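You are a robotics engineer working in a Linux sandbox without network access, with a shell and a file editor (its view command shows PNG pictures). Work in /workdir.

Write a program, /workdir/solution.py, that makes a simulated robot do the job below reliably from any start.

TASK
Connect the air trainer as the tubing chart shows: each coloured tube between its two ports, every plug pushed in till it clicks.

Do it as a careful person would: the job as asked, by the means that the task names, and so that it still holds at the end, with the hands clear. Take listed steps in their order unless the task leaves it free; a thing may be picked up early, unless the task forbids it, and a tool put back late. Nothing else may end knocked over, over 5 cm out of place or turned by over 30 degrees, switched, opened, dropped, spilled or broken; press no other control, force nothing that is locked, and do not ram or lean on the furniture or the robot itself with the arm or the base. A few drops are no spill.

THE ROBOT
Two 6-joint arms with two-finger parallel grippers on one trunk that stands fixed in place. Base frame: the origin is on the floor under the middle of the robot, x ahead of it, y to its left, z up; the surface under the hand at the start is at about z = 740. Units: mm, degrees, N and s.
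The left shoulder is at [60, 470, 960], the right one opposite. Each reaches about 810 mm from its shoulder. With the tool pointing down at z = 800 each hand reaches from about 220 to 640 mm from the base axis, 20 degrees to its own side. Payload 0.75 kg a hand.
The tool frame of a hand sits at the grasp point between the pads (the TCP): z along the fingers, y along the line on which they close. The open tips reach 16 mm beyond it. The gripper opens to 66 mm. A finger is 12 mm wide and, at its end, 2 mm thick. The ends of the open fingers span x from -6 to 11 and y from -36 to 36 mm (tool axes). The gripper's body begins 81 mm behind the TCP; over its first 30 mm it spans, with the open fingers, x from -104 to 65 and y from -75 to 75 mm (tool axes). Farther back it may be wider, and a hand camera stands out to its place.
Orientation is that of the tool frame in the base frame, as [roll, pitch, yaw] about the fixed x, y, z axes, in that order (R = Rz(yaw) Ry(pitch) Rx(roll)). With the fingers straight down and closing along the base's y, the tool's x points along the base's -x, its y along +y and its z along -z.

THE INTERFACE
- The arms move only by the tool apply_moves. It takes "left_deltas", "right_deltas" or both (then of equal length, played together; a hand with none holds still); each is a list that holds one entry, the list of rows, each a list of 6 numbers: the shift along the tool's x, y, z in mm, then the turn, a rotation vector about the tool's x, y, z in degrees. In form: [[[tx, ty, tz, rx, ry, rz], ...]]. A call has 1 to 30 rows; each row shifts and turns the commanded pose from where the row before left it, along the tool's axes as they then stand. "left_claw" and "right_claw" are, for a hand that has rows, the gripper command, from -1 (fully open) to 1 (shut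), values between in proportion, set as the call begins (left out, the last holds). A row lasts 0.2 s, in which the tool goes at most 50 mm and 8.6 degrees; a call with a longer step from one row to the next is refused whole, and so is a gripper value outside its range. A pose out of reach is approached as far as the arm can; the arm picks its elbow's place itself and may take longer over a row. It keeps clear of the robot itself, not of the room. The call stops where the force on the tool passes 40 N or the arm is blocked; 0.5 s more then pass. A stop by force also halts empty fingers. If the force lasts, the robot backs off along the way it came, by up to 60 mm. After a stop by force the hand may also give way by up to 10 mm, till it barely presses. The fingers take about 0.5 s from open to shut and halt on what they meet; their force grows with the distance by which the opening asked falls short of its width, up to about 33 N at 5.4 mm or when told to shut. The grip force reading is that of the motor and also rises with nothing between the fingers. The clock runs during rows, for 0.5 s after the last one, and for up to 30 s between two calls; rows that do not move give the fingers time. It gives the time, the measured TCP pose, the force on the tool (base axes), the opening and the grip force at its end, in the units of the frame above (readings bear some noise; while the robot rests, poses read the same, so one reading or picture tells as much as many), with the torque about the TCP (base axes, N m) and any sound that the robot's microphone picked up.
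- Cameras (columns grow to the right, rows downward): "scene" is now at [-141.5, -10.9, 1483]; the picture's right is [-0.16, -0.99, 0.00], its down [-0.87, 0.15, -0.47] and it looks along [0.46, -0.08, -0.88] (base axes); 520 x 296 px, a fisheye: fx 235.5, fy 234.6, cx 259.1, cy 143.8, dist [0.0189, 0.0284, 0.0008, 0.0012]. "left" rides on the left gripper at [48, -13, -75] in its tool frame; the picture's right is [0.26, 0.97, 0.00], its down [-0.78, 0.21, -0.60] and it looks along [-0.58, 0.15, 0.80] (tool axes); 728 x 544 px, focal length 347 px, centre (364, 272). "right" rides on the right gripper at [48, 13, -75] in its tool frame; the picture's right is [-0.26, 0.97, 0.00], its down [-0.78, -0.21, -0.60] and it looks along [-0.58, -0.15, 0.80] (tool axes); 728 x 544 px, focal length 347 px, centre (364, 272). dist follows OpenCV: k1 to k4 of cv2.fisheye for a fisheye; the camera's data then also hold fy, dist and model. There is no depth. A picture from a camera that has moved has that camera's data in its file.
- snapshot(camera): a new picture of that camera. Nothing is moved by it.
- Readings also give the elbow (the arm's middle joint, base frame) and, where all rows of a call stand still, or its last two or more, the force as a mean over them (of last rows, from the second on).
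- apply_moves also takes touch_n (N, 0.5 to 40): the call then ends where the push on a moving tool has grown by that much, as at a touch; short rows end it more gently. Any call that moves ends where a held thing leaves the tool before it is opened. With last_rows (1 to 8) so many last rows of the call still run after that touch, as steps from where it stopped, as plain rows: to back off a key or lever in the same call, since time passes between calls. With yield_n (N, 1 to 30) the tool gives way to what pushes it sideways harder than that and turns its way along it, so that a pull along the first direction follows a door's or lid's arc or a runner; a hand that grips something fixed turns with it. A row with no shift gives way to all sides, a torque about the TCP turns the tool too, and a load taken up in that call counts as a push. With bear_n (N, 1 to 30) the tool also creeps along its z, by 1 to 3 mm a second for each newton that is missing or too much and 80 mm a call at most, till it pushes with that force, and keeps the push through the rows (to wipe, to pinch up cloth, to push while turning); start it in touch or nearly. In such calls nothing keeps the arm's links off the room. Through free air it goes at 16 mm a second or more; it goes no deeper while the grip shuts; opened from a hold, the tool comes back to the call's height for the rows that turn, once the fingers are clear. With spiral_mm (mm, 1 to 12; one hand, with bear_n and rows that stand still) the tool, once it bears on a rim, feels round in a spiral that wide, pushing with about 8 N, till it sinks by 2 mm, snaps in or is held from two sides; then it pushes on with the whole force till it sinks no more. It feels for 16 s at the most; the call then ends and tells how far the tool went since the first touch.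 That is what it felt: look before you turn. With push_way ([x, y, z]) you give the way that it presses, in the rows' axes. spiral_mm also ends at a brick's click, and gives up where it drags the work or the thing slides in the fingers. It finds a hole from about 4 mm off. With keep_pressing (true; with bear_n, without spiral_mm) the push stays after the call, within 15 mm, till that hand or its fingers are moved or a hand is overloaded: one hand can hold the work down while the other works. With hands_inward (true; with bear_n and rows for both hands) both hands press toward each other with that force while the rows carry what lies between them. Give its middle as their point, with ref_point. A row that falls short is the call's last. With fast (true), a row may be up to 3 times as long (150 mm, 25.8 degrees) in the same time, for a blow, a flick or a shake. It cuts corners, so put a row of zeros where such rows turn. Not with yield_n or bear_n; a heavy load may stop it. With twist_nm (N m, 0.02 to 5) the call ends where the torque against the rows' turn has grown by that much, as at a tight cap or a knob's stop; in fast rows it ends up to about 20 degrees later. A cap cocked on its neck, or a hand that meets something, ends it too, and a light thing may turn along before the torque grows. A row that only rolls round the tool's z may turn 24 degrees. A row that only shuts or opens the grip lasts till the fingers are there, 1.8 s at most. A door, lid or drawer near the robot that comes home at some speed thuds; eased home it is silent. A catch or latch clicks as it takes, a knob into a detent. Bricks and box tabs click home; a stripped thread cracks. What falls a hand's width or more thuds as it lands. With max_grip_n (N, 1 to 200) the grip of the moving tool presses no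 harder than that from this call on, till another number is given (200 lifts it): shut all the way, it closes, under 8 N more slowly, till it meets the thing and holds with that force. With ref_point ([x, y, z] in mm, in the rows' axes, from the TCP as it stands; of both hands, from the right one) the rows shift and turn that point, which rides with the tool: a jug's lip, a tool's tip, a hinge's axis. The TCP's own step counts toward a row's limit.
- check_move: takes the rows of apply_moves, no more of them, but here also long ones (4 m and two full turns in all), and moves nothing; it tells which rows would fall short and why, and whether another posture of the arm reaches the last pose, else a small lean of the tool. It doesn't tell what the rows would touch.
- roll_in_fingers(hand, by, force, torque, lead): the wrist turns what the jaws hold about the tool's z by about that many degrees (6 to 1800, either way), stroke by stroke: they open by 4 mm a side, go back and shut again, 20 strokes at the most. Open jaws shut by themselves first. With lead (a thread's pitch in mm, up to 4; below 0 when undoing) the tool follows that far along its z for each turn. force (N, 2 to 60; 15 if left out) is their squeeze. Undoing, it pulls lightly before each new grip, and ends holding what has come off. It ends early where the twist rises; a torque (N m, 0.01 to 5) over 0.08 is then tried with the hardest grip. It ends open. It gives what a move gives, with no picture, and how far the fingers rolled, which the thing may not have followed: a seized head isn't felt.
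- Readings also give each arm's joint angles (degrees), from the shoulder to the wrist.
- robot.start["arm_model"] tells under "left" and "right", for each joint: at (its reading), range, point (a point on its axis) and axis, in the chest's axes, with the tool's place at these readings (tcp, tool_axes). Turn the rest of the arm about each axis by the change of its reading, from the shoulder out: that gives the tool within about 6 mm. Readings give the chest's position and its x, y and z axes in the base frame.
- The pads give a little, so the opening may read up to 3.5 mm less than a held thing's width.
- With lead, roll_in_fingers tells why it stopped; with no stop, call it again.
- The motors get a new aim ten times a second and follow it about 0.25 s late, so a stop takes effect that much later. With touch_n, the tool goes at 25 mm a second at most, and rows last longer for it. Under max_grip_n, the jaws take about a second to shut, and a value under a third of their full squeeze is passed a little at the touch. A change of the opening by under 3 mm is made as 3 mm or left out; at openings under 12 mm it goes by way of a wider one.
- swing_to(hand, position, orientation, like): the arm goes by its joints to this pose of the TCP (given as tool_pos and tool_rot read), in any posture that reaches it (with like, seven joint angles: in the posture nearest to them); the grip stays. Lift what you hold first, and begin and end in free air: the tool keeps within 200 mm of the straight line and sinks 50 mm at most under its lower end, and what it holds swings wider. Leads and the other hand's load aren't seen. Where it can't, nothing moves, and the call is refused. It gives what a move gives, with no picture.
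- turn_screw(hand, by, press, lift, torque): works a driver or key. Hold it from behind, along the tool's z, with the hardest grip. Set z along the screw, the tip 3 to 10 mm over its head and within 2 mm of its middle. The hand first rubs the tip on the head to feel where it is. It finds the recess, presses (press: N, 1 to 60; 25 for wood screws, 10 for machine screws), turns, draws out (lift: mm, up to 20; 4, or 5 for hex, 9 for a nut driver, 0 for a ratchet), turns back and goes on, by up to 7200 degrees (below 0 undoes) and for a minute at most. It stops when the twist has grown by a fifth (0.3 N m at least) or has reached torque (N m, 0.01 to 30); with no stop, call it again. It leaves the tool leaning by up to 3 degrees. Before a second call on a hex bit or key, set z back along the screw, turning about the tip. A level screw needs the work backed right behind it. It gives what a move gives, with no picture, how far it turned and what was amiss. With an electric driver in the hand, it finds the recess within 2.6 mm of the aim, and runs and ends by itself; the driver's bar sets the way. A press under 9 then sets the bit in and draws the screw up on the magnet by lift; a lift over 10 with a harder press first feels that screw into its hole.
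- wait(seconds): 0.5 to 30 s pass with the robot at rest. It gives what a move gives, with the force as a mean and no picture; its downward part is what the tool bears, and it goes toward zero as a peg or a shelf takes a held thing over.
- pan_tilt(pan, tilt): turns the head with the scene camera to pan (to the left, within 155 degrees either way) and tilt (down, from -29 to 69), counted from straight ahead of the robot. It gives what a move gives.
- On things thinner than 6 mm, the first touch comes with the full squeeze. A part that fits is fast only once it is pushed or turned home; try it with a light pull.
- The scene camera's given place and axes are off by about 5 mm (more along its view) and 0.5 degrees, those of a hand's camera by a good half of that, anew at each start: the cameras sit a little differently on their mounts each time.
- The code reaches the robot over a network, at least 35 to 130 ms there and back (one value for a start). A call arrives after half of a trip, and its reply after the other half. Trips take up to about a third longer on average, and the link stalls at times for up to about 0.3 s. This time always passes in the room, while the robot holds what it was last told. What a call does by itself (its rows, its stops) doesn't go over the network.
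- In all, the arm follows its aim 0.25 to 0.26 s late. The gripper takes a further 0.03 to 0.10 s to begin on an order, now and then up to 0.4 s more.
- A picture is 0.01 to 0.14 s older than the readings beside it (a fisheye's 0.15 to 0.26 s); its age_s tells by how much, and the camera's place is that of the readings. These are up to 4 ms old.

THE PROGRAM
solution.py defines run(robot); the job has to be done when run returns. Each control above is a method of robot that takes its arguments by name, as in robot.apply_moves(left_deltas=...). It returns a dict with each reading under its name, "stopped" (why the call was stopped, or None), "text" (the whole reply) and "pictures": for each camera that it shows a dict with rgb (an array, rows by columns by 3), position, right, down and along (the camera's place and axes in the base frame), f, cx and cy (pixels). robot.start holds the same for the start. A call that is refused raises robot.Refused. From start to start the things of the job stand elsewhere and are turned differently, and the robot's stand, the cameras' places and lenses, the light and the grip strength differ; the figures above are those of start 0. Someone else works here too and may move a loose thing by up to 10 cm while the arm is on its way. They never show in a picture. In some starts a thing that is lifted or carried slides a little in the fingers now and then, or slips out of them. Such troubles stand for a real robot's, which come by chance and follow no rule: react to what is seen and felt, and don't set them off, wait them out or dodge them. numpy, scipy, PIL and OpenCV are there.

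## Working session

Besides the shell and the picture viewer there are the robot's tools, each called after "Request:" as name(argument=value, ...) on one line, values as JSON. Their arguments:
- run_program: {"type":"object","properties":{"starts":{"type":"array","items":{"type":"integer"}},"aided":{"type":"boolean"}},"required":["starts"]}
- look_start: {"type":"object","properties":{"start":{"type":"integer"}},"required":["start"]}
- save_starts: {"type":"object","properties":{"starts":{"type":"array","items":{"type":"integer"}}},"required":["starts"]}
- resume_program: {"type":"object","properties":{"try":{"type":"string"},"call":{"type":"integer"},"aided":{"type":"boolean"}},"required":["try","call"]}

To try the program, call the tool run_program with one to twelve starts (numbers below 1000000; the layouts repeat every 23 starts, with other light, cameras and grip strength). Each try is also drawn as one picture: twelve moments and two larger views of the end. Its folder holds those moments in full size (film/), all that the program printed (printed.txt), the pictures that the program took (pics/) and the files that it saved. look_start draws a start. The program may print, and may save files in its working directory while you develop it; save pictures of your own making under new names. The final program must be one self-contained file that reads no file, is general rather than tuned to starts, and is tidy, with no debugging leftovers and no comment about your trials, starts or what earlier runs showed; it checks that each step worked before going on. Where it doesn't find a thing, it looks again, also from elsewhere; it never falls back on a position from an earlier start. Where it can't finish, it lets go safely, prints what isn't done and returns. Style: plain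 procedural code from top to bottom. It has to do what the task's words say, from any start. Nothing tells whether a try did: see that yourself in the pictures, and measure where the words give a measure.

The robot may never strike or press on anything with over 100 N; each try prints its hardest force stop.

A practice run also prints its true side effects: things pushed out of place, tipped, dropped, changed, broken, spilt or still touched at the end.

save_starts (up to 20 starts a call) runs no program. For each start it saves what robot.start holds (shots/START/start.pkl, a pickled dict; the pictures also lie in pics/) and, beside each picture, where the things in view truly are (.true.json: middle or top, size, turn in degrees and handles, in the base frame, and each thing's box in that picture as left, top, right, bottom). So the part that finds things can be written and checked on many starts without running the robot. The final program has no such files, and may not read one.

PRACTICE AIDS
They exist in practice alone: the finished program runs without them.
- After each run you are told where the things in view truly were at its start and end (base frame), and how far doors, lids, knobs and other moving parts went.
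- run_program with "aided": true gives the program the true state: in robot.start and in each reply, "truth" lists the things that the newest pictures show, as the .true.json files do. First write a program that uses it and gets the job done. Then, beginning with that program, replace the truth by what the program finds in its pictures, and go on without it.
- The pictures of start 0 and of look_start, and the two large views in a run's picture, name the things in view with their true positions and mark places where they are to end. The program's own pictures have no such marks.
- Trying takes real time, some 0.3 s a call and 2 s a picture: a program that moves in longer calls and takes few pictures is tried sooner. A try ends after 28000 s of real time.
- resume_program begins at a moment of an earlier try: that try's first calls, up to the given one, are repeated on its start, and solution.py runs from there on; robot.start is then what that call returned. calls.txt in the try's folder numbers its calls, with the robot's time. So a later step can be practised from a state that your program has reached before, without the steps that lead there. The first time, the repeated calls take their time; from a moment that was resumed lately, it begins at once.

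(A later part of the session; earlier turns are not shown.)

```bash
cd /workdir && cat src/d_see.py
```

```text
# ---------------------------------------------------------------- pictures

def make_view(job, hand, picture):
    arm = job[hand]
    read = compose(read_camera(picture), invert(arm["read_mount"]))
    view = {"hand": hand, "rgb": np.asarray(picture["rgb"], np.float32), "opening": arm["opening"],
            "lens": (picture["f"], np.array([picture["cx"], picture["cy"]]) - 0.5), "layers": {},
            "angles": solve_joints(arm, read, arm["angles"])}
    view["grey"] = view["rgb"].mean(axis=2)
    view["camera"] = true_camera(job, job["errors"], view)[0]
    return view


def snapshot(job, hand):
    return make_view(job, hand, job["robot"].snapshot(camera=hand)["pictures"][hand])


def project(lens, camera, points):
    local = (points - camera[0]) @ camera[1]
    return local[..., :2] / np.maximum(local[..., 2:], 1.0) * lens[0] + lens[1]


def pixel_slope(lens, camera, points):
    """How the pixels of these points change as the camera is nudged: points by 2 by 6."""
    here = project(lens, camera, points)
    return np.stack([(project(lens, nudge(camera, step), points) - here) / 0.01 for step in 0.01 * np.eye(6)], -1)


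def hit_plane(view, pixels, point, normal):
    """Where the rays through these pixels meet a plane, and their depths there."""
    flat = (np.asarray(pixels, float) - view["lens"][1]) / view["lens"][0]
    rays = np.concatenate([flat, np.ones_like(flat[..., :1])], -1) @ view["camera"][1].T
    depth = (point - view["camera"][0]) @ normal / (rays @ normal + 1e-9)
    return view["camera"][0] + rays * depth[..., None], depth


def sample(image, pixels, outside=0.0):
    pixels = np.asarray(pixels, np.float32)
    return cv2.remap(image, pixels[..., 0], pixels[..., 1], cv2.INTER_LINEAR, borderValue=outside)


def outline(pixels, spacing):
    """Spots along the hull of these corners: their weights for each corner, and the outward normals."""
    hull = cv2.convexHull(pixels.astype(np.float32), returnPoints=False)[:, 0]
    weights, normals = [], []
    for first, second in zip(hull, np.roll(hull, -1)):
        along = pixels[second] - pixels[first]
        length = np.hypot(*along)
        if length > 1.5:
            count = max(1, int(length / spacing))
            block = np.zeros((count, len(pixels)))
            block[:, second] = (np.arange(count) + 0.5) / count
            block[:, first] = 1 - block[:, second]
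            weights.append(block)
            normals += [[along[1] / length, -along[0] / length]] * count
    return (np.vstack(weights), np.array(normals)) if weights else (np.zeros((0, len(pixels))), np.zeros((0, 2)))


def in_hull(corners, pixels, margin):
    hull = cv2.convexHull(corners.astype(np.float32))
    return np.array([cv2.pointPolygonTest(hull, (float(u), float(v)), True) > -margin for u, v in pixels], bool)


# ---------------------------------------------------------------- the fingers

def finger_corners(opening, side, length=28.0):
    """The corners of the end of one finger, in the tool's frame."""
    corners = []
    for back in (0.0, length):
        inner = opening / 2 + 0.09 * back
        outer = inner + 1.7 + 0.35 * back
        corners += [(-1.9 - 0.35 * back, side * inner, 15.5 - back), (8.05 + 0.28 * back, side * inner, 15.5 - back),
                    (-1.9 - 0.175 * back, side * outer, 15.5 - back), (8.05 + 0.2 * back, side * outer, 15.5 - back)]
    return np.array(corners)


def measure_mount(job, hand, views):
    """Find where the camera sits on the hand, from the edges of the open fingers."""
    given = job[hand]["read_mount"]
    doubt = np.array([2.5, 2.5, 3.5, 0.1, 0.1, 0.1])
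    found = np.zeros(6)
    for reach in (24, 24, 16, 12, 8, 6, 4, 4):
        mount = nudge(given, found)
        matrix, pull = np.diag(doubt ** -2), -found / doubt ** 2
        offsets = np.arange(-reach, reach + 0.1, 0.25)
        for view, side in itertools.product(views, (1, -1)):
            image = cv2.GaussianBlur(view["grey"] if reach < 6 else 100 * np.log(view["grey"] + 25), (0, 0), 1.0)
            corners = finger_corners(view["opening"], side)
            weights, normals = outline(project(view["lens"], mount, corners), 4.0)
            real = weights[:, :4].any(axis=1)
            points, normals = weights[real] @ corners, normals[real]
            across = sample(image, project(view["lens"], mount, points)[:, None] + normals[:, None] * offsets[:, None])
            rise = across[:, 8:] - across[:, :-8]
            miss = offsets[4:-4][rise.argmax(axis=1)]
            weight = (rise.max(axis=1) > 15) / (1 + (4 * miss / reach) ** 2)
            slope = np.einsum("ni,nij->nj", normals, pixel_slope(view["lens"], mount, points))
            matrix += slope.T @ (slope * weight[:, None])
            pull += slope.T @ (weight * miss)
        found += np.linalg.solve(matrix, pull)
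    job[hand]["mount"] = nudge(given, found)


# ---------------------------------------------------------------- the ports, and the arms' errors

def trainer_pose(errors):
    """The trainer's frame: on the line of the ports, level with the button, with x into the ports."""
    return np.array([520.0, 150.0, TABLE_Z + PORT_HEIGHT]) + errors[:3], turn(0, 0, errors[3])


def port_points(errors):
    return place(trainer_pose(errors), np.outer(PORT_Y, [0, 1, 0]))


def ring_match(image, radius):
    """How much each pixel looks like the middle of a thin bright ring in a dark collar."""
    steps = np.arange(-int(1.8 * radius), int(1.8 * radius) + 1)
    distance = np.hypot(*np.meshgrid(steps, steps)) / radius
    collar = (distance < 1.75).astype(np.float32)
    ring = np.exp(-0.5 * ((distance - 1) / 0.14) ** 2)
    ring = (ring - np.average(ring, weights=collar)) * collar
    total, squares = cv2.filter2D(image, -1, collar), cv2.filter2D(image ** 2, -1, collar)
    spread = np.maximum(squares - total ** 2 / collar.sum(), 0) + 4 * collar.sum()
    return cv2.filter2D(image, -1, ring / np.linalg.norm(ring)) / np.sqrt(spread)


def find_rings(view, pose, half_width, half_height, scales, least=0.72):
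    """The pixels of the rings that show in a rectangle on the y-z plane of this pose."""
    grain = 0.4
    across, up = np.arange(-half_width, half_width, grain), np.arange(-half_height, half_height, grain)
    grid = np.stack(np.broadcast_arrays(0.0, across[None], up[:, None]), -1)
    flat = cv2.GaussianBlur(sample(view["grey"], project(view["lens"], view["camera"], place(pose, grid))), (0, 0), 0.8)
    match = np.max([ring_match(flat, scale * RING_RADIUS / grain) for scale in scales], axis=0)
    peaks = (match == ndimage.maximum_filter(match, 25)) & (match > least)
    pixels = []
    for row, column in np.argwhere(peaks[1:-1, 1:-1]):
        near = match[row:row + 3, column:column + 3]
        fine = [0.5 * (a - c) / min(a - 2 * b + c, -1e-6) for a, b, c in (near[1], near[:, 1])]
        spot = grid[row + 1, column + 1] + grain * np.r_[0, fine]
        pixels.append(project(view["lens"], view["camera"], place(pose, spot)))
    return np.array(pixels).reshape(-1, 2)


def predict_rings(job, errors, view, ports):
    """The pixels of these ports' rings, how they change with the errors, and their own scatter."""
    camera, camera_slope = true_camera(job, errors, view)
    points = port_points(errors)[ports]
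    by_camera = pixel_slope(view["lens"], camera, points)
    slope = by_camera @ camera_slope
    slope[..., :3] = -by_camera[..., :3]
    slope[..., 3] = -np.einsum("nij,nj->ni", by_camera[..., :3], np.cross(UP, points - trainer_pose(errors)[0])) * DEGREE
    slack = by_camera.reshape(-1, 6) * SLACK
    scatter = slack @ slack.T + 0.3 ** 2 * np.eye(len(slack))
    return project(view["lens"], camera, points), slope.reshape(len(slack), -1), scatter


def fit_errors(job, sightings, errors, rounds):
    """The errors that best explain the rings seen, their covariance and the misfit that is left."""
    for _ in range(rounds):
        matrix, pull, misfit = np.diag(DOUBT ** -2), -errors / DOUBT ** 2, np.sum((errors / DOUBT) ** 2)
        for sighting in sightings:
            pixels, slope, scatter = predict_rings(job, errors, sighting, sighting["ports"])
            miss = (sighting["pixels"] - pixels).ravel()
            weight = np.linalg.inv(scatter)
            size = miss @ weight @ miss
            if rounds == 1:
                weight /= max(1.0, size / (3 * len(miss)))
            matrix += slope.T @ weight @ slope
            pull += slope.T @ weight @ miss
            misfit += size
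        errors = errors + np.linalg.solve(matrix, pull)
    return errors, np.linalg.inv(matrix), misfit


def make_sighting(view, ports, pixels):
    return {"hand": view["hand"], "angles": view["angles"], "lens": view["lens"],
            "ports": np.array(ports), "pixels": np.array(pixels)}


def name_rings(job, view, pixels):
    """The longest match of the rings, taken from left to right, with the spacing of the ports."""
    trainer = trainer_pose(job["errors"])
    spots = (hit_plane(view, pixels, trainer[0], trainer[1][:, 0])[0] - trainer[0]) @ trainer[1]
    order = np.argsort(-spots[:, 1])
    pixels, spots = pixels[order], spots[order]
    matches = set()
    for rings in itertools.combinations(range(len(pixels)), 3):
        ends = spots[list(rings)]
        line = np.polyfit(ends[:, 1], ends[:, 2], 1)
        on_line = np.abs(np.polyval(line, spots[:, 1]) - spots[:, 2]) < 2
        if not on_line[list(rings)].all():
            continue
        for ports in itertools.combinations(range(len(PORTS)), 3):
            along = PORT_Y[list(ports)]
            gain, offset, bend = np.linalg.solve(np.c_[ends[:, 1], np.ones(3), -ends[:, 1] * along], along)
            if 0.6 < gain < 1.6 and abs(bend) < 1e-3:
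                gaps = np.abs(((gain * spots[:, 1] + offset) / (1 + bend * spots[:, 1]))[:, None] - PORT_Y)
                good = np.flatnonzero(on_line & (gaps.min(axis=1) < 1.5))
                matches.add((tuple(good), tuple(gaps.argmin(axis=1)[good])))
    for rings, ports in sorted(matches, key=lambda match: -len(match[0]))[:6]:
        if len(rings) >= 5:
            sighting = make_sighting(view, ports, pixels[list(rings)])
            sightings = job["sightings"] + [sighting]
            errors, spread, misfit = fit_errors(job, sightings, job["errors"], 6)
            if misfit < 40 + 5 * sum(len(each["ports"]) for each in sightings):
                job.update(errors=errors, spread=spread, sightings=sightings)
                return True
    return False


def find_trainer(job, view):
    """Look for the whole row of ports in a view, knowing only roughly where it stands."""
    middle, rotation = trainer_pose(job["errors"])
    window = np.array([middle[0], view["camera"][0][1], middle[2]]), rotation
    pixels = find_rings(view, window, 400, 90, (0.72, 0.85, 1.0, 1.17, 1.37), 0.68)
    return 5 <= len(pixels) <= 16 and name_rings(job, view, pixels)


def follow_rings(job, view):
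    """Find the rings of the free ports near where they are expected and refine the errors by them."""
    trainer, points = trainer_pose(job["errors"]), port_points(job["errors"])
    expected, slope, scatter = predict_rings(job, job["errors"], view, np.arange(len(PORTS)))
    scatter = scatter + slope @ job["spread"] @ slope.T
    found = {}
    for port, point in enumerate(points):
        ray = point - view["camera"][0]
        inside = np.all((expected[port] > 8) & (expected[port] < np.array(view["grey"].shape[::-1]) - 8))
        if inside and port not in job["filled"] and ray @ trainer[1][:, 0] > 0.45 * np.linalg.norm(ray):
            pixels = find_rings(view, (point, trainer[1]), 22, 22, (1.0,), 0.8)
            if len(pixels) == 1:
                found[port] = pixels[0]
    while found:
        ports = list(found)
        rows = np.ravel([(2 * port, 2 * port + 1) for port in ports])
        weight = np.linalg.inv(scatter[np.ix_(rows, rows)])
        surprise = weight @ (np.array(list(found.values())) - expected[ports]).ravel() / np.sqrt(np.diag(weight))
        if np.abs(surprise).max() < 6:
            job["sightings"].append(make_sighting(view, ports, list(found.values())))
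            for _ in range(2):
                job["errors"], job["spread"], _ = fit_errors(job, job["sightings"], job["errors"], 1)
            view["camera"] = true_camera(job, job["errors"], view)[0]
            break
        del found[ports[np.abs(surprise).argmax() // 2]]
    view["rings"] = found


def look(job, hand):
    view = snapshot(job, hand)
    follow_rings(job, view)
    return view


# ---------------------------------------------------------------- the plugs

def octagons(*sections):
    """The corners of eight-sided sections of a plug, each given as (x, radius across the flats)."""
    angles = (22.5 + 45 * np.arange(8)) * DEGREE
    return np.vstack([np.c_[np.full(8, x), np.cos(angles), np.sin(angles)] * [1, 1.082 * radius, 1.082 * radius]
                      for x, radius in sections])


BODY = octagons((-BODY_END, 6.5), (1 - BODY_END, PLUG_RADIUS), (BODY_END - 1, PLUG_RADIUS), (BODY_END, 6.5))
FERRULE = octagons((-BODY_END, 4.6), (FERRULE_END, 3.2), (FERRULE_END - 8, 3.0))
NIPPLE = octagons((BODY_END, 3.0), (NIPPLE_END, 3.0))


def colour_layers(view, colour):
    """Where a view shows this colour, and how strongly."""
    if "hsv" not in view:
        view["hsv"] = cv2.cvtColor(cv2.GaussianBlur(view["rgb"], (0, 0), 0.8) / 255, cv2.COLOR_RGB2HSV)
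    if colour not in view["layers"]:
        low, middle, high = HUES[colour]
        hue, saturation, value = cv2.split(view["hsv"])
        tinted = ((hue - low) % 360 <= high - low) & (value > 0.12)
        mask = tinted & (saturation > 0.36)
        between = cv2.morphologyEx(mask.astype(np.uint8), cv2.MORPH_CLOSE, np.ones((21, 21), np.uint8))
        mask |= tinted & (between > 0) & (saturation * value > 0.12)
        strength = view["rgb"] @ np.cos((middle - np.array([0, 120, 240])) * DEGREE).astype(np.float32)
        view["layers"][colour] = mask.astype(np.float32), strength
    return view["layers"][colour]


def colour_edges(view, colour, pixels, normals, reach):
    """How far outwards from each pixel the colour ends; NaN where it doesn't end within reach."""
    offsets = np.arange(-reach - 3.5, reach + 3.6, 0.5)
    lines = pixels[:, None] + normals[:, None] * offsets[:, None]
    mask, strength = (sample(layer, lines, np.nan) for layer in colour_layers(view, colour))
    ends = (mask[:, 7:-8] >= 0.5) & (mask[:, 8:-7] < 0.5)
    nearest = np.where(ends, np.abs(offsets[7:-8]), np.inf).argmin(axis=1) + 7
    near = np.take_along_axis(strength, nearest[:, None] + np.arange(-7, 8), axis=1)
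    inner, outer = near[:, :4].mean(axis=1), near[:, -3:].mean(axis=1)
    share = np.clip((near[:, 2:-2] - outer[:, None]) / np.maximum(inner - outer, 1)[:, None], -0.2, 1.2)
    edge = offsets[nearest - 5] - 0.25 + 0.5 * share.sum(axis=1)
    return np.where(ends.any(axis=1) & (inner - outer > 10), edge, np.nan)


def visible_outline(job, view, plug, held):
    """The points of a plug's outline that neither its metal ends nor the fingers hide, with normals."""
    lens, camera, mount = view["lens"], view["camera"], job[view["hand"]]["mount"]
    weights, normals = outline(project(lens, camera, place(plug, BODY)), 2.5)
    points = weights @ BODY
    pixels = project(lens, camera, place(plug, points))
    hidden = np.any((pixels < 5) | (pixels > np.array(view["grey"].shape[::-1]) - 5), axis=1)
    ahead = (camera[0] - plug[0]) @ plug[1][:, 0]
    if abs(ahead) > BODY_END:
        hidden |= in_hull(project(lens, camera, place(plug, NIPPLE if ahead > 0 else FERRULE)), pixels, 1.0)
    for side in [np.sign(mount[0][1])] if held else (1, -1):
        hidden |= in_hull(project(lens, mount, finger_corners(view["opening"], side, 60.0)), pixels, 2.0)
    return points[~hidden], normals[~hidden], 1 - hidden.mean() if len(hidden) else 0.0


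def fit_plug(job, view, colour, guess, doubt, reaches=(8, 6, 4, 3, 3), held=False):
    """Fit a plug's outline to a view; doubt is in the plug's own axes.

    Returns its pose, the share of its visible outline that matches, and the share that is visible."""
    found, doubt = np.zeros(6), np.array(doubt, float)
    for reach in reaches:
        plug = compose(guess, (found[:3], turn(*found[3:])))
        points, normals, visible = visible_outline(job, view, plug, held)
        if len(points) < 8:
            return plug, 0.0, visible
        camera = compose(invert(guess), view["camera"])
        pixels = project(view["lens"], view["camera"], place(plug, points))
        miss = np.nan_to_num(colour_edges(view, colour, pixels, normals, reach), nan=1e3)
        moved = [project(view["lens"], camera, place((step[:3], turn(*step[3:])), points))
                 for step in found + 0.01 * np.eye(6)]
        slope = np.einsum("ni,jni->nj", normals, (np.array(moved) - pixels) / 0.01)
        weight = (miss < 100) / (1 + (3.5 * miss / reach) ** 2) * (3 / reach) ** 2
        found += np.linalg.solve(slope.T @ (slope * weight[:, None]) + np.diag(doubt ** -2),
                                 slope.T @ (weight * miss) - found / doubt ** 2)
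    return compose(guess, (found[:3], turn(*found[3:]))), np.mean(np.abs(miss) < 1.3), visible


def overlap(view, mask, plug):
    """The share of a plug's silhouette that a mask covers."""
    corners = project(view["lens"], view["camera"], place(plug, BODY))
    hull = cv2.convexHull(np.round(corners).astype(np.int32))
    left, top, width, height = cv2.boundingRect(hull)
    if max(width, height) > 400:
        return 0.0
    shape = cv2.fillConvexPoly(np.zeros((height, width), np.uint8), hull - (left, top), 1)
    pixels = np.argwhere(shape)[:, ::-1] + (left, top)
    return sample(mask, pixels[None, ::1 + len(pixels) // 2000]).mean()


def tube_behind(view, colour, plug):
    """How much of the stretch just behind a plug's ferrule shows the tube's colour."""
    grid = np.stack(np.broadcast_arrays(FERRULE_END - np.arange(2.0, 12.0)[:, None], np.arange(-3.0, 3.1)[None], 0.0), -1)
    pixels = project(view["lens"], view["camera"], place(plug, grid))
    return sample(colour_layers(view, colour)[0], pixels).max(axis=1).mean()


def table_height(job):
    return trainer_pose(job["errors"])[0][2] - PORT_HEIGHT


def find_plugs(job, view, colour):
    """The loose plugs of one colour in a view, each as (pose, how well it is seen)."""
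    mask = colour_layers(view, colour)[0]
    level = UP * (table_height(job) + PLUG_RADIUS)
    trainer, ports = trainer_pose(job["errors"]), port_points(job["errors"])
    thickness = cv2.distanceTransform(mask.astype(np.uint8), cv2.DIST_L2, 5)
    pixels = np.argwhere(thickness > 3)[:, ::-1]
    depth = hit_plane(view, pixels, level, UP)[1]
    thick = pixels[(depth > 0) & (thickness[pixels[:, 1], pixels[:, 0]] * depth > 0.62 * PLUG_RADIUS * view["lens"][0])]
    cores = np.zeros(mask.shape, np.uint8)
    cores[thick[:, 1], thick[:, 0]] = 1
    plugs = []
    for pixel in cv2.connectedComponentsWithStats(cores)[3][1:]:
        middle, depth = hit_plane(view, pixel, level, UP)
        local = (middle - trainer[0]) @ trainer[1]
        behind_ports = local[0] > 25 and PORT_Y[-1] - 130 < local[1] < PORT_Y[0] + 50
        if behind_ports or local[0] > 150 or middle[0] < 150 or np.linalg.norm(middle - view["camera"][0]) > 480:
            continue
        seated = [ports[port] - trainer[1][:, 0] * BODY_END for port in CHART[colour] if port in job["filled"]]
        if any(np.linalg.norm(project(view["lens"], view["camera"], point) - pixel)
               < 9 * view["lens"][0] / np.linalg.norm(point - view["camera"][0]) for point in seated):
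            continue
        guesses = [(middle, turn(0, 0, heading)) for heading in range(0, 180, 15)]
        guess = max(guesses, key=lambda pose: overlap(view, mask, pose))
        plug = fit_plug(job, view, colour, guess, (6, 6, 3, 5, 6, 20))[0]
        back = plug[0], plug[1] @ turn(0, 0, 180)
        behind = [tube_behind(view, colour, pose) for pose in (plug, back)]
        plug, match, visible = fit_plug(job, view, colour, (plug, back)[int(behind[1] > behind[0])],
                                        (6, 6, 3, 5, 6, 20), (3, 3))
        if match > 0.55 and visible > 0.4 and overlap(view, mask, plug) > 0.55:
            plugs.append((plug, match * visible * (0.3 + abs(behind[0] - behind[1]))))
    return plugs
```

```bash
cd /workdir && cat src/e_survey.py src/f_plan.py
```

```text
# ---------------------------------------------------------------- getting to know the place

def get_bearings(job):
    """Measure the cameras' mounts, find the trainer and learn the errors of both arms."""
    for hand in HANDS:
        side = side_of(hand)
        views = [make_view(job, hand, job["robot"].start["pictures"][hand])]
        for y in (380, 220):
            travel(job, hand, (np.array([370.0, side * y, 900.0]), tool_turn(0, -5)))
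            views.append(snapshot(job, hand))
        measure_mount(job, hand, views)
        for x, y, z, tilt, heading in ((330, 130, 880, 45, 0), (380, 90, 860, 45, 0), (300, 60, 900, 50, -10),
                                       (350, 200, 880, 45, -15), (400, 150, 880, 40, -10)):
            travel(job, hand, (np.array([x, 30 + side * y, z], float), tool_turn(side * heading, tilt)), opening=0)
            if find_trainer(job, snapshot(job, hand)):
                break
        else:
            raise RuntimeError("the trainer's ports aren't in sight")
        outer = port_points(job["errors"])[::side][0]
        for share, back, up, tilt, heading in ((0.0, 130, 70, 30, 0), (0.0, 90, 140, 5, -20), (0.4, 70, 50, 22, 10),
                                               (0.7, 150, 130, 10, 15), (0.9, 120, 60, 15, -15)):
            position = np.array([outer[0] - back, 40 * side + share * (outer[1] - 40 * side), outer[2] + up])
            for step in range(8):
                pose = position + step * np.array([-10, 10 * side, 0]), tool_turn(side * heading, tilt)
                if strain(job, hand, pose) < 6:
                    travel(job, hand, pose, opening=66)
                    look(job, hand)
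                    break


def overlook(job, point, height):
    """A picture of this spot on the table from about this height, by the hand that has it easiest."""
    choices = []
    for hand, heading, tilt, share in itertools.product(HANDS, (0, -30, 30), (-12, 0, 12, 24), (1.0, 0.8)):
        rotation = tool_turn(heading, tilt)
        sight = rotation @ [-0.22, 0.0, 1.0]
        camera = np.r_[point[:2], table_height(job)] + sight / sight[2] * height * share
        pose = camera - rotation @ job[hand]["mount"][0], rotation
        cost = strain(job, hand, pose) + abs(heading) / 20 + (tilt + 12) / 18 + 5 * (1 - share) + job[hand]["parked"]
        choices.append((cost, hand, pose))
    cost, hand, pose = min(choices, key=lambda choice: choice[0])
    if cost == np.inf:
        return None
    travel(job, hand, pose, opening=20)
    return look(job, hand)


def note_view(job, view):
    """Keep where a view shows loose plugs, and the cells of the table in which it shows tubes."""
    for colour in CHART:
        if any(port not in job["filled"] for port in CHART[colour]):
            for plug, quality in find_plugs(job, view, colour):
                near = [each for each in job["plugs"][colour] if np.linalg.norm(each[0][0] - plug[0]) < 14]
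                if all(quality > each[1] for each in near):
                    others = [each for each in job["plugs"][colour] if not any(each is other for other in near)]
                    job["plugs"][colour] = others + [(plug, quality)]


def find_loose(job, colour):
    """Look over the table, first where they were last, till the loose plugs of a tube are clearly seen."""
    wanted = sum(port not in job["filled"] for port in CHART[colour])
    front = trainer_pose(job["errors"])[0][0]
    hints = [plug[0] for plug, _ in job["plugs"][colour]] + job["hints"][colour]
    middle = np.mean(hints, axis=0) if hints else port_points(job["errors"])[list(CHART[colour])].mean(axis=0)
    spots = [np.array([x, y, 0.0]) for x in np.arange(front - 70, 200, -95) for y in (-520, -320, -110, 110, 320, 520)]
    spots.sort(key=lambda spot: np.linalg.norm((spot - middle)[:2] * [1.5, 1]))
    job["plugs"][colour], job["hints"][colour], doubted = [], [], []
    for spot in hints[:3] + spots:
        height = 320.0
        while spot is not None:
            view = overlook(job, spot, height)
            if view is not None:
                note_view(job, view)
            clear = [plug for plug, quality in sorted(job["plugs"][colour], key=lambda each: -each[1]) if quality > 0.6]
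            if len(clear) >= wanted:
                return clear[:wanted]
            spot, height = next((plug[0] for plug, quality in job["plugs"][colour] if quality <= 0.6 and all(
                np.linalg.norm(plug[0] - other) > 20 for other in doubted)), None), 230.0
            doubted += [] if spot is None else [spot]
    return [plug for plug, _ in sorted(job["plugs"][colour], key=lambda each: -each[1])][:wanted]


def new_job(robot):
    job = {"robot": robot, "errors": np.zeros(len(DOUBT)), "spread": np.diag(DOUBT ** 2), "sightings": [],
           "clicks": 0, "failures": [], "filled": set(), "plugs": {colour: [] for colour in CHART}, "hints": {colour: [] for colour in CHART}}
    for hand in HANDS:
        job[hand] = describe_arm(robot.start, hand)
    return job


# ---------------------------------------------------------------- choosing what to do

def grip_for(tilt, flip=0):
    """Where a plug taken off the table at this tilt lies in the tool's frame."""
    depth = 15.5 - (6.2 - 5.5 * abs(np.sin(tilt * DEGREE))) / np.cos(tilt * DEGREE)
    return np.array([2.5, 0.0, depth]), tool_turn(flip, tilt).T


def tilt_of(grip):
    return np.arcsin(grip[1][2, 0]) / DEGREE


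def level(plug):
    return plug[0], turn(0, 0, heading_of(plug))


def at_port(job, port, depth, roll):
    """A plug's pose on a port's axis, with its tip so deep in the port."""
    rotation = trainer_pose(job["errors"])[1]
    return port_points(job["errors"])[port] + rotation[:, 0] * (depth - NIPPLE_END), rotation @ turn(roll, 0, 0)


def hand_points():
    """Points on the surface of the half-open fingers and the gripper's body."""
    fingers = [(x, y * (14 + 0.6 * back), 15.5 - back) for back in range(0, 97, 12) for y in (-1, -0.5, 0.5, 1)
               for x in (-1.9 - 0.35 * back, 8 + 0.28 * back)]
    return np.array(fingers + [(x, y, -81) for x in np.linspace(-104, 65, 8) for y in np.linspace(-75, 75, 7)])


HAND_POINTS = hand_points()


def hits_trainer(job, tool):
    """Whether the hand would touch the trainer's plate, its blocks or what stands on them."""
    x, y, z = place(compose(invert(trainer_pose(job["errors"])), tool), HAND_POINTS).T
    inside = (x > -6) & (z < -28) | (x > -2) & (z < 12) | (x > 6) & (z < 40) | (x > 18) & (z < 70)
    return np.any(inside & (y > -540) & (y < 215))


def holding_cost(job, hand, plug, grip):
    tool = compose(plug, invert(grip))
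    cost = strain(job, hand, tool)
    if cost == np.inf or hits_trainer(job, tool):
        return np.inf
    return cost + 0.3 * strain(job, hand, shifted(tool, z=60))


def turns_well(job, hand, plug, goal, grip, side):
    """Whether the wrist turns the plug the way round that leaves no loop in its tube."""
    spins = []
    for pose in (plug, goal):
        tool = compose(pose, invert(grip))
        x, y, _ = tool[0] - HAND_LENGTH * tool[1][:, 2] - job[hand]["shoulder"]
        swing = np.arctan2(y, x) / DEGREE
        spins.append(swing + wrap(heading_of(tool) + 180 - swing))
    start = wrap(heading_of(plug) - 60 * side) + 60 * side
    return abs(spins[1] - spins[0] - (heading_of(goal) - start)) < 120


def best_roll(job, hand, port, grip):
    """The cost of pushing a plug held like this into a port, and the best roll about its axis for that."""
    tilt = tilt_of(grip)
    if grip[1][0, 0] > 0 or not 8 < tilt < 35:
        return np.inf, 0
    costs = [(holding_cost(job, hand, at_port(job, port, 14, roll), grip)
              + 0.3 * strain(job, hand, compose(at_port(job, port, -50, roll), invert(grip))) + (roll / 14) ** 2, roll)
             for roll in (0, 10, -10, 20, -20)]
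    cost, roll = min(costs)
    return cost + ((tilt - 21) / 8) ** 2, roll


def colour_of(port):
    return next(colour for colour in CHART if port in CHART[colour])


def side_of_port(colour, port):
    return 1 if port == CHART[colour][0] else -1


def direct_ways(job, colour, plug, port, rolls):
    """The ways, each as (cost, hand, grip), to take a plug from the table straight to its port."""
    ways = []
    for (hand, tilt), cost in rolls.items():
        grip = grip_for(tilt)
        if cost < np.inf and turns_well(job, hand, plug, at_port(job, port, 0, 0), grip, side_of_port(colour, port)):
            ways.append((cost + holding_cost(job, hand, plug, grip), hand, grip))
    return [way for way in ways if way[0] < np.inf]


def port_costs(job, port):
    return {(hand, tilt): best_roll(job, hand, port, grip_for(tilt))[0] for hand in HANDS for tilt in (13, 21, 28)}


def resting_places(job, colour, port):
    """Places to lay a plug down on its way to a port, each with the cost of going on from there."""
    rolls, front = port_costs(job, port), trainer_pose(job["errors"])[0][0]
    fixed = [at_port(job, other, -10, 0)[0] for other in CHART[colour] if other in job["filled"]]
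    others = [plug[0] for other in CHART if other != colour for plug, _ in job["plugs"][other]]
    target = at_port(job, port, -130, 0)[0]
    places = []
    for x, y, heading in itertools.product(np.arange(front - 110, 285, -35), np.arange(-350, 351, 35), (0, 35, -35)):
        plug = np.array([x, y, table_height(job) + PLUG_RADIUS]), turn(0, 0, heading)
        if (abs(y) > 110 and abs(y - target[1]) > 60
                or any(np.linalg.norm(place(plug, [FERRULE_END, 0, 0]) - end) > TUBE_LENGTH[colour] - 50 for end in fixed)):
            continue
        onward = min([way[0] for way in direct_ways(job, colour, plug, port, rolls)], default=np.inf)
        if onward < np.inf:
            crowd = sum(max(0.0, 1 - np.linalg.norm(plug[0] - other) / 70) for other in others)
            places.append((onward + 20 * crowd + abs(heading) / 25 + max(x - front + 200, 0) / 25, plug))
    return sorted(places, key=lambda each: each[0])


def best_place(job, hand, plug, grip, places, side):
    """The cheapest of the resting places for a plug held like this, with its cost."""
    best = np.inf, None
    for onward, goal in places:
        if onward < best[0] and np.linalg.norm(difference(goal, level(plug))[[0, 1, 5]]) > 25:
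            cost = onward + holding_cost(job, hand, goal, grip) + np.linalg.norm(goal[0] - plug[0]) / 150
            if cost < best[0] and turns_well(job, hand, plug, goal, grip, side):
                best = cost, goal
    return best


def choose_pick(job, colour, plugs):
    """Which plug to take next, for which port, with which hand and grip. None if there is no way."""
    ports = [port for port in CHART[colour] if port not in job["filled"]]
    plugs = sorted((level(plug) for plug in plugs), key=lambda plug: -plug[0][1])
    pairs = list(zip(plugs, ports) if len(plugs) == len(ports) else itertools.product(plugs, ports))
    picks = []
    for plug, port in pairs:
        length = np.linalg.norm(port_points(job["errors"])[port] - plug[0])
        picks += [(cost + length / 40, plug, port, hand, grip)
                  for cost, hand, grip in direct_ways(job, colour, plug, port, port_costs(job, port))]
    for plug, port in [] if picks else pairs:
        places = resting_places(job, colour, port)
        for hand, tilt, flip in itertools.product(HANDS, (28, 18, 5, -8), (0, 180)):
            grip = grip_for(tilt, flip)
            cost = holding_cost(job, hand, plug, grip) + flip / 60 + abs(tilt - 15) / 15
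            if cost < np.inf:
                cost += best_place(job, hand, plug, grip, places, side_of_port(colour, port))[0]
                picks.append((cost, plug, port, hand, grip))
    picks = [(cost + 4 * job["failures"].count((colour, hand, round(tilt_of(grip)))), plug, port, hand, grip)
             for cost, plug, port, hand, grip in picks]
    cost, *pick = min(picks, key=lambda each: each[0], default=[np.inf])
    return pick if cost < np.inf else None
```

```bash
cd /workdir && cat src/g_act.py src/h_job.py; cat harness.py dev_solution.py
```

```text
# ---------------------------------------------------------------- handling a plug

def holds_plug(job, hand):
    return 12.0 < job[hand]["opening"] < 16.8


def measure_grip(job, hand, colour, view, grip):
    """Where the plug lies in the fingers, which may have let it slide. None if it isn't seen there."""
    tool = true_tool(job, hand, view["angles"])
    best = 0.0, None
    for pitch, along in ((0, 0), (0, 6), (0, -6), (20, 0), (-20, 0), (40, 0), (-40, 0)):
        plug = compose(compose(tool, grip), (np.array([along, 0.0, 0.0]), turn(0, pitch, 0)))
        plug, match, _ = fit_plug(job, view, colour, plug, (5, 0.5, 4, 3, 10, 1.5), (14, 10, 6, 4, 3, 3), held=True)
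        best = max(best, (match, compose(invert(tool), plug)), key=lambda each: each[0])
        if match > 0.8:
            break
    return best[1] if best[0] > 0.6 else None


def pick_up(job, hand, colour, plug, grip):
    """Take a plug off the table. Returns where it lies in the fingers, or None if it isn't held."""
    for _ in range(3):
        tool = compose(plug, invert(grip))
        if holding_cost(job, hand, plug, grip) == np.inf:
            return None
        travel(job, hand, shifted(tool, z=90), shifted(tool, z=48), opening=26)
        view = look(job, hand)
        show(job, view, colour, 'pick')  # DEBUG
        seen = [each for each, _ in find_plugs(job, view, colour)]
        fitted, match, _ = fit_plug(job, view, colour, plug, (6, 6, 3, 5, 6, 10), (12, 8, 6, 4, 3, 3))
        seen += [fitted] if match > 0.6 else []
        if not seen:
            return None
        found = level(min(seen, key=lambda each: np.linalg.norm(each[0] - plug[0])))
        change, plug = difference(found, plug), found
        print('   pick', hand, plug[0], round(heading_of(plug)), 'change', change, 'match %.2f' % match)  # DEBUG
        if np.linalg.norm(change[:2]) < 8 and abs(change[5]) < 10:
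            break
        if np.linalg.norm(change[:2]) > 25 or abs(change[5]) > 30:
            return None
    plug[0][2] = np.clip(plug[0][2], table_height(job) + PLUG_RADIUS, table_height(job) + 16)
    tool = compose(plug, invert(grip))
    move(job, hand, shifted(tool, z=30), shifted(tool, z=18), stride=15.0)
    for height in (7, 1, 0, 0):
        move(job, hand, shifted(tool, z=height), stride=10.0, free=height > 0)
        miss = difference(tool_pose(job, hand), tool)
        if height < 2 and miss[2] < 1.0 and np.linalg.norm(miss[:2]) < 2.5:
            break
    set_fingers(job, hand, 0)
    print('   shut', job[hand]["opening"], 'miss', miss)  # DEBUG
    if holds_plug(job, hand):
        job[hand]["load"] = colour, grip
        move(job, hand, shifted(tool, z=25), stride=12.0)
        view = look(job, hand)
        held = measure_grip(job, hand, colour, view, grip) if holds_plug(job, hand) else None
        show(job, view, colour, 'held')  # DEBUG
        if held is not None:
            print('   grip', difference(compose(invert(grip), held), (np.zeros(3), np.eye(3))))  # DEBUG
            return held
        move(job, hand, shifted(tool, z=2), stride=12.0, free=False)
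    let_go(job, hand)
    return None


def let_go(job, hand):
    """Open the fingers a little and draw them away."""
    set_fingers(job, hand, max(job[hand]["opening"], 14) + 11)
    job[hand]["load"] = None
    tool = tool_pose(job, hand)
    back = -tool[1][:, 2] * [1, 1, 0]
    move(job, hand, shifted(tool, *(15 * UP + 15 * back)), shifted(tool, *(45 * UP + 25 * back)), stride=15.0)


def carry(job, hand, colour, goal, grip):
    """Carry the held plug low over the table to a pose. A loose other end is drawn along clear of the ports."""
    start = compose(tool_pose(job, hand), grip)
    height, lane = table_height(job) + 62, max(trainer_pose(job["errors"])[0][0] - 200, 290)
    first, last = (joints_for(job, hand, compose((np.r_[pose[0][:2], height], pose[1]), invert(grip)))
                   for pose in (start, goal))
    length = np.linalg.norm(goal[0] - start[0])
    detour = 0.0 if job["filled"] & set(CHART[colour]) else np.clip((length - 120) / 120, 0, 1)
    poses = []
    for share in np.linspace(0, 1, 3 + int(length / 50) + int(np.abs(last - first).max() / 25)):
        rotation = compose(true_tool(job, hand, first + share * (last - first)), grip)[1]
        x, y, _ = start[0] + share * (goal[0] - start[0])
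        x -= max(x - lane, 0) * min(1.0, 4 * share, 4 * (1 - share)) * detour
        pose = compose((np.array([x, y, height]), rotation), invert(grip))
        if strain(job, hand, pose) < np.inf:
            poses.append(pose)
    for first in range(0, len(poses), 3):
        if not move(job, hand, *poses[first:first + 3], stride=20.0) or not holds_plug(job, hand):
            return False
        print('   carry', poses[first:first + 3][-1][0], job[hand]["force"])  # DEBUG
    return True


def put_down(job, hand, goal, grip):
    """Lower the held plug till it or a finger is just over the table, and let go."""
    tool = compose(goal, invert(grip))
    lowest = min(place(goal, np.vstack([BODY, NIPPLE]))[:, 2].min(), place(tool, finger_corners(15, 1))[:, 2].min())
    tool = shifted(tool, z=table_height(job) + 1 - lowest)
    move(job, hand, shifted(tool, z=10), stride=15.0)
    move(job, hand, tool, stride=8.0, free=False)
    let_go(job, hand)


def tip_offset(job, hand, port, grip):
    """How deep the held plug's tip is in a port, and how far it is off the port's axis."""
    tip = place(compose(tool_pose(job, hand), grip), [NIPPLE_END, 0, 0])
    return (tip - port_points(job["errors"])[port]) @ trainer_pose(job["errors"])[1]


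def pushing_aim(job, hand, plug, grip, force):
    """The joints' aim at which the soft arm, held up at this plug pose, puts this force on the plug's tip."""
    arm = job[hand]
    angles = joints_for(job, hand, compose(plug, invert(grip)))
    tool, axes, points = chain(arm, angles)
    give = twists(axes, points, place(compose(tool, grip), [NIPPLE_END, 0, 0]))[:3].T / DEGREE / STIFFNESS[:, None]
    lead = give @ trainer_pose(job["errors"])[1] @ force
    lead += give[:, 1] * (np.clip(lead[0], -LONGEST_LEAD, LONGEST_LEAD) - lead[0]) / give[0, 1]
    return angles + lead + arm["drift"]


def sight_port(job, hand, colour, port, grip, roll):
    """Look at the held plug and its port together. Returns the grip as it is now, or None if it won't do."""
    for depth in (-38, -24):
        move(job, hand, compose(shifted(at_port(job, port, depth, roll), z=-4), invert(grip)), stride=12.0)
        view = look(job, hand)
        seen = measure_grip(job, hand, colour, view, grip) if holds_plug(job, hand) else None
        show(job, view, colour, 'line')  # DEBUG
        if seen is None or best_roll(job, hand, port, seen)[0] == np.inf:
            return None
        print('   line', depth, port in view["rings"], 'grip change', difference(compose(invert(grip), seen), (np.zeros(3), np.eye(3))), 'tip', tip_offset(job, hand, port, seen))  # DEBUG
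        grip = seen
    return grip


def find_mouth(job, hand, port, grip, roll):
    """Set the plug's tip on the port and work it into the bore with light pushes to all sides."""
    for depth in (-14, -9, -5, -2.5, 2.5):
        if not move(job, hand, compose(at_port(job, port, depth, roll), invert(grip)), stride=8.0, free=depth < 0):
            return False
        depth > -3 and print('   near', depth, tip_offset(job, hand, port, grip), job[hand]["force"])  # DEBUG
    for size in (2.0, 3.0, 4.0, 5.0, None):
        depth, *aside = tip_offset(job, hand, port, grip)
        if depth > 2.8 or np.hypot(*aside) > 4 or size is None:
            return depth > 2.8 and np.hypot(*aside) < 3
        inward = -np.array(aside) * (2.5 if depth < 1 else 1.0) / max(0.7, np.hypot(*aside))
        forces = [(push, *(inward + size * np.array(way))) for way in ((0, 1), (1, 0), (0, -1), (-1, 0))
                  for push in (7.0, 7.0, 2.5)] + [(6.0, 0.0, 0.0)] * 2
        plug = at_port(job, port, depth + 1, roll)
        if send_aims(job, hand, [pushing_aim(job, hand, plug, grip, force) for force in forces])["stopped"]:
            return False
        print('   seek', size, tip_offset(job, hand, port, grip), job[hand]["force"])  # DEBUG


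def push_home(job, hand, port, grip, roll):
    """Push straight along the port's axis, harder by steps and rocking a little if it binds, till it clicks."""
    arm, clicks = job[hand], job["clicks"]
    rocking = [(0, 0)] + [(size * pitch, size * yaw) for size in (1.5, 3.0, 4.5)
                          for pitch, yaw in ((1, 0), (-1, 0), (0, 0.6), (0, -0.6))]
    force, trim, lean, stalls = 6.0, np.zeros(6), np.zeros(2), 0
    depth, *aside = tip_offset(job, hand, port, grip)
    mouth = shifted(at_port(job, port, NIPPLE_END, 0), 0.0, *aside)
    for _ in range(30):
        force = min(force + 4, 22.0 if depth > 6 else 11.0)
        rock = lean + rocking[stalls]
        plug = compose(mouth, (np.zeros(3), turn(0, *rock)))
        plug = compose(plug, (np.array([depth + 1.5 - NIPPLE_END, 0.0, 0.0]), turn(roll, 0, 0)))
        stopped = send_aims(job, hand, [pushing_aim(job, hand, plug, grip, (force, 0, 0)) + trim] * 2, 10.0)["stopped"]
        offset = tip_offset(job, hand, port, grip)
        print('   push', force, rock, offset, arm["force"], difference(compose(tool_pose(job, hand), grip), plug)[3:], job["clicks"] - clicks)  # DEBUG
        if stopped or job["clicks"] > clicks or not holds_plug(job, hand) or offset[0] > 19 or np.hypot(*offset[1:]) > 5:
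            break
        reached = joints_for(job, hand, compose(shifted(plug, offset[0] - depth - 1.5), invert(grip)))
        trim = np.clip(trim + 0.4 * (reached - arm["angles"]), -1, 1)
        if offset[0] > depth + 0.6:
            lean, stalls = rock, 0
        elif force >= (18 if depth > 6 else 11):
            stalls += 1
        if stalls == len(rocking):
            break
        depth = offset[0]
    send_aims(job, hand, [arm["angles"] + arm["drift"]], stride=20.0)
    return offset[0] > 11 if job["clicks"] > clicks else stalls == len(rocking) and 13.8 < offset[0] < 16.5


def draw_back(job, hand, port, grip, roll):
    """Pull a plug that hasn't clicked straight out of its port again."""
    for force in (0, 3, 5, 7, 9, 12, 15):
        depth = tip_offset(job, hand, port, grip)[0]
        if depth > 2.2:
            send_aims(job, hand, [pushing_aim(job, hand, at_port(job, port, depth - 4, roll), grip, (-force, 0, 0))], 10.0)
            print('   back', force, tip_offset(job, hand, port, grip), job[hand]["force"])  # DEBUG
    move(job, hand, compose(at_port(job, port, -25, roll), invert(grip)), stride=8.0, free=False)


def plug_in(job, hand, colour, port, grip):
    """Take the held plug to its port and push it home. Tells whether it clicked; the hand ends empty."""
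    roll = best_roll(job, hand, port, grip)[1]
    if carry(job, hand, colour, at_port(job, port, -55, roll), grip):
        for _ in range(4):
            seen = sight_port(job, hand, colour, port, grip, roll)
            if seen is None:
                break
            grip = seen
            if find_mouth(job, hand, port, grip, roll) and push_home(job, hand, port, grip, roll):
                let_go(job, hand)
                return True
            draw_back(job, hand, port, grip, roll)
    set_aside(job, hand, colour, grip)
    return False


def set_aside(job, hand, colour, grip):
    """Lay down whatever is in the fingers near where it is, clear of the ports."""
    plug = compose(tool_pose(job, hand), grip)
    job[hand]["load"] = None
    if job[hand]["opening"] > 2:
        plug = shifted(plug, x=min(0.0, trainer_pose(job["errors"])[0][0] - 100 - plug[0][0]))
        move(job, hand, compose(plug, invert(grip)), stride=15.0)
        put_down(job, hand, plug, grip)
    job["hints"][colour].append(plug[0])


# ---------------------------------------------------------------- the job

def advance(job, colour):
    """Take one loose plug of a tube to its port, or to a place from which it can get there.

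    Tells whether there was a plug that a hand could go for."""
    save(job, 'c%d' % job['robot'].n)  # DEBUG
    plugs = find_loose(job, colour)
    pick = choose_pick(job, colour, plugs)
    print(colour, 'call', job["robot"].n, [(p[0].round(), round(heading_of(p))) for p in plugs], pick and (pick[0][0].round(), pick[1], pick[2], round(tilt_of(pick[3]))))  # DEBUG
    if pick is None:
        return False
    plug, port, hand, nominal = pick
    grip = pick_up(job, hand, colour, plug, nominal)
    if grip is None:
        print('   FAILED pick')  # DEBUG
        job["failures"].append((colour, hand, round(tilt_of(nominal))))
        return True
    job["plugs"][colour] = [each for each in job["plugs"][colour] if np.linalg.norm(each[0][0] - plug[0]) > 5]
    side = side_of_port(colour, port)
    if best_roll(job, hand, port, grip)[0] < np.inf and turns_well(job, hand, plug, at_port(job, port, 0, 0), grip, side):
        if plug_in(job, hand, colour, port, grip):
            job["filled"].add(port)
        else:
            print('   FAILED plug_in')  # DEBUG
            job["failures"].append((colour, hand, round(tilt_of(nominal))))
            check_ports(job, [port])
    else:
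        goal = best_place(job, hand, plug, nominal, resting_places(job, colour, port), side)[1]
        print('   relay to', goal and (goal[0], heading_of(goal)))  # DEBUG
        if goal is not None and carry(job, hand, colour, goal, nominal):
            put_down(job, hand, compose(goal, compose(invert(nominal), grip)), grip)
            job["hints"][colour].append(goal[0])
        else:
            print('   FAILED relay')  # DEBUG
            set_aside(job, hand, colour, grip)
    expect_dragged(job, colour)
    return True


def expect_dragged(job, colour):
    """Shift the noted place of a tube's loose plug as far as its other end must have drawn it."""
    ends = job["hints"][colour] + [port_points(job["errors"])[port] for port in CHART[colour] if port in job["filled"]]
    for index, (plug, quality) in enumerate(job["plugs"][colour]):
        for end in ends:
            gap = (end - plug[0]) * [1, 1, 0]
            plug = shifted(plug, *gap * max(0.0, 1 - (TUBE_LENGTH[colour] + 30) / np.linalg.norm(gap)))
        job["plugs"][colour][index] = plug, quality


def plug_depth(job, view, port):
    """How deep a view shows the right plug in a port. None if it shows none there."""
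    colour = colour_of(port)
    for depth in (14.5, 8.0, 2.0):
        plug, match, visible = fit_plug(job, view, colour, at_port(job, port, depth, 0), (5, 1, 1, 15, 2, 2), (6, 4, 3, 3))
        tip = (place(plug, [NIPPLE_END, 0, 0]) - port_points(job["errors"])[port]) @ trainer_pose(job["errors"])[1]
        print('   check', port, depth, tip, 'match %.2f vis %.2f' % (match, visible), 'ov %.2f' % overlap(view, colour_layers(view, colour)[0], plug))  # DEBUG
        if match > 0.6 and visible > 0.5 and tip[0] > -1 and np.hypot(*tip[1:]) < 4:
            return tip[0]
    return None


def push_again(job, port, depth):
    """Take hold of a plug that stands part way in its port and push it home."""
    (hand, tilt), cost = min(port_costs(job, port).items(), key=lambda each: each[1])
    grip = grip_for(tilt)
    roll = best_roll(job, hand, port, grip)[1]
    tool = compose(at_port(job, port, depth, roll), invert(grip))
    travel(job, hand, shifted(tool, -40, 0, 90), shifted(tool, -10, 0, 35), opening=26)
    for height in (20, 8, 0, 0):
        move(job, hand, shifted(tool, z=height), stride=10.0)
    set_fingers(job, hand, 0)
    seen = measure_grip(job, hand, colour_of(port), look(job, hand), grip) if holds_plug(job, hand) else None
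    pushed = seen is not None and push_home(job, hand, port, seen, roll)
    let_go(job, hand)
    return pushed


def check_ports(job, ports):
    """Look whether these ports hold their plugs, from a second place if not, and push home what is part way in."""
    depths = {}
    for height, back in ((240.0, 15.0), (190.0, 40.0)):
        left = [port for port in ports if depths.get(port) is None]
        while left:
            near = [port for port in left if PORT_Y[left[0]] - PORT_Y[port] < 190]
            view = overlook(job, port_points(job["errors"])[[near[0], near[-1]]].mean(axis=0) - [back, 0, 0], height)
            view is not None and show(job, view, 'red', 'check')  # DEBUG
            depths.update({port: plug_depth(job, view, port) for port in near if view is not None})
            left = left[len(near):]
    for port, depth in depths.items():
        if depth is None or depth < 12.5 or port not in job["filled"]:
            print('   NOT SEATED', port, depth)  # DEBUG
            job["filled"].discard(port)
            job["hints"][colour_of(port)].append(at_port(job, port, -30, 0)[0])
            if depth is not None and push_again(job, port, depth):
                job["filled"].add(port)


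def clear_hands(job):
    """Lay down what a hand still holds and take both hands away."""
    for hand in HANDS:
        if job[hand]["load"] is not None:
            set_aside(job, hand, *job[hand]["load"])
        park(job, hand)


def attempt(job, step, *details):
    """Do one step of the job. If an arm can't go on with it, say so and clear the hands."""
    try:
        return step(job, *details)
    except (RuntimeError, job["robot"].Refused) as trouble:
        print("Broke off a step:", trouble)
        clear_hands(job)
        return True


def connect_all(job):
    for _ in range(4):
        for colour in ORDER:
            for _ in range(6):
                if set(CHART[colour]) <= job["filled"] or not attempt(job, advance, colour):
                    break
        connected = set(job["filled"])
        save(job, 'c%d' % job['robot'].n)  # DEBUG
        attempt(job, check_ports, sorted(connected))
        if len(job["filled"]) == len(PORTS):
            return


def run(robot):
    job = new_job(robot)
    robot.job = job  # DEBUG
    try:
        get_bearings(job)
        print('trainer', trainer_pose(job['errors'])[0], job['errors'][3])  # DEBUG
        connect_all(job)
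        clear_hands(job)
    except (RuntimeError, robot.Refused) as trouble:
        print("Had to give up:", trouble)
    for port, name in enumerate(PORTS):
        if port not in job["filled"]:
            print(f"Not done: the {colour_of(port)} tube is not plugged into {name}.")
    if len(job["filled"]) == len(PORTS):
        print("All five tubes are connected.")
import pickle, time, os, numpy as np
np.set_printoptions(precision=1, suppress=True, linewidth=200)
class Tap:
    """Counts the calls and keeps the replies, for looking at a try afterwards."""
    def __init__(s, robot, n=0):
        s.robot=robot; s.start=robot.start; s.Refused=robot.Refused; s.n=n; s.log=[]; s.truth={}; s.last=robot.start; s.t0=time.time()
    def __getattr__(s, name):
        f=getattr(s.robot,name)
        def call(**kw):
            r=f(**kw); s.n+=1
            s.log.append((s.n,name,kw,{k:v for k,v in r.items() if k!='pictures'}))
            if name=='snapshot': s.pic=r
            else: s.last=r
            if r.get('stopped') or r.get('heard'): print('  [call %d]'%s.n, (r.get('stopped') or '').split(';')[0][-60:], r.get('heard') or '')
            return r
        return call
def save(job, name):
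    j={k:v for k,v in job.items() if k!='robot'}
    j['n']=job['robot'].n
    pickle.dump(j,open(name+'.pkl','wb')); print('checkpoint',name,'at call',j['n'])
def restore(robot, path):
    j=pickle.load(open(path,'rb')); j['robot']=Tap(robot,j.pop('n'))
    j.setdefault('clicks',0); j.setdefault('failures',[])
    for h in ('left','right'): j[h]['shoulder']=j[h]['chest']+j[h]['points'][1]; j[h].setdefault('load',None)
    return j
def keep(job, view, name):
    v={k:x for k,x in view.items() if k not in('layers','hsv','grey')}; v['rgb']=v['rgb'].astype(np.uint8)
    j={k:x for k,x in job.items() if k not in('robot','sightings','views')}
    os.makedirs('v',exist_ok=True); pickle.dump((j,v,job['robot'].pic.get('truth')),open('v/%04d_%s.pkl'%(job['robot'].n,name),'wb'))
def load_view(path):
    j,v,t=pickle.load(open(path,'rb')); v['rgb']=v['rgb'].astype(np.float32); v['grey']=v['rgb'].mean(2); v['layers']={}; j.setdefault('sightings',[]); return j,v,t
def dump(job, name='log'):
    pickle.dump(job['robot'].log, open(name+'.pkl','wb'))
def show(job, v, c, name):
    keep(job, v, name)
    if job['robot'].pic.get('truth'): print(name, job['robot'].n, [(t['centre'], t['yaw']+90, t['tilt']) for t in job['robot'].pic.get('truth',[]) if t['name']==c+' tube plug'])

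import builtins
def print(*a):
    with open('debug.txt','a') as f: builtins.print(*a,file=f)
import sys, builtins, traceback
sys.path.insert(0, '/workdir')
import lib, harness
def run(robot):
    tap = harness.Tap(robot)
    try:
        lib.run(tap)
        robot.snapshot(camera='scene')
    except Exception:
        builtins.print(traceback.format_exc()[-900:])
    finally:
        harness.dump(tap.job)
        t = open('debug.txt').read()
        builtins.print('FILLED', len(tap.job['filled']), {k: t.count(k) for k in ('FAILED pick', 'FAILED plug_in', 'FAILED relay', 'relay to', 'NOT SEATED', 'Broke', 'pop', 'thud', 'back 0') if k in t})
```

Request:
resume_program(try="022_start1", call=259)

```text
start 1: the program crashed; ended at 313 s after 15 calls; force stops 0; side effects: none; picture: runs/023_start1/film.png
truly, at the start (base frame, mm): red link tube middle [309.0, 86.0, 743.0]; red tube plug middle [423.0, 183.0, 747.0], turned -80.0 degrees; red tube plug middle [450.0, 35.0, 747.0], turned -80.0 degrees; green link tube middle [362.0, 308.0, 745.0]; green tube plug middle [451.0, 337.0, 747.0], turned -94.0 degrees; green tube plug middle [450.0, 268.0, 747.0], turned -93.0 degrees; yellow link tube middle [295.0, -225.0, 743.0]; yellow tube plug middle [373.0, -172.0, 747.0], turned -77.0 degrees; yellow tube plug middle [389.0, -238.0, 747.0], turned -77.0 degrees; blue link tube middle [370.0, 386.0, 744.0]; blue tube plug middle [447.0, 455.0, 747.0], turned -64.0 degrees; blue tube plug middle [463.0, 392.0, 748.0], turned -65.0 degrees; orange link tube middle [287.0, -1.0, 744.0]; orange tube plug middle [382.0, 59.0, 747.0], turned -76.0 degrees; orange tube plug middle [399.0, -7.0, 747.0], turned -75.0 degrees
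truly, at the end (base frame, mm): red link tube middle [402.0, 217.0, 758.0]; red tube plug middle [509.0, 372.0, 780.0], turned -90.0 degrees; red tube plug middle [509.0, 63.0, 780.0], turned -90.0 degrees; green link tube middle [424.0, 277.0, 763.0]; green tube plug middle [509.0, 318.0, 780.0], turned -90.0 degrees; green tube plug middle [509.0, 238.0, 780.0], turned -90.0 degrees; yellow link tube middle [294.0, -225.0, 743.0]; yellow tube plug middle [372.0, -173.0, 747.0], turned -77.0 degrees; yellow tube plug middle [389.0, -238.0, 747.0], turned -77.0 degrees; blue link tube middle [387.0, 334.0, 747.0]; blue tube plug middle [421.0, 419.0, 747.0], turned -45.0 degrees; blue tube plug middle [450.0, 407.0, 749.0], turned -24.0 degrees; orange link tube middle [414.0, -121.0, 761.0]; orange tube plug middle [509.0, -203.0, 780.0], turned -90.0 degrees
Traceback (most recent call last):
  File "solution.py", line 72, in run
    shift_tube(job, 'right', 'yellow', (410, 10, 0), 10)
    ~~~~~~~~~~^^^^^^^^^^^^^^^^^^^^^^^^^^^^^^^^^^^^^^^^^^
  File "solution.py", line 58, in shift_tube
    move(job, hand, at(0, 230), stride=30)
    ~~~~^^^^^^^^^^^^^^^^^^^^^^^^^^^^^^^^^^
  File "/workdir/lib.py", line 289, in move
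    last, angles = angles, joints_for(job, hand, pose)
                           ~~~~~~~~~~^^^^^^^^^^^^^^^^^
  File "/workdir/lib.py", line 191, in joints_for
    raise RuntimeError(f"the {hand} arm can't reach {np.round(pose[0])}")
RuntimeError: the right arm can't reach [411.   7. 985.]
```

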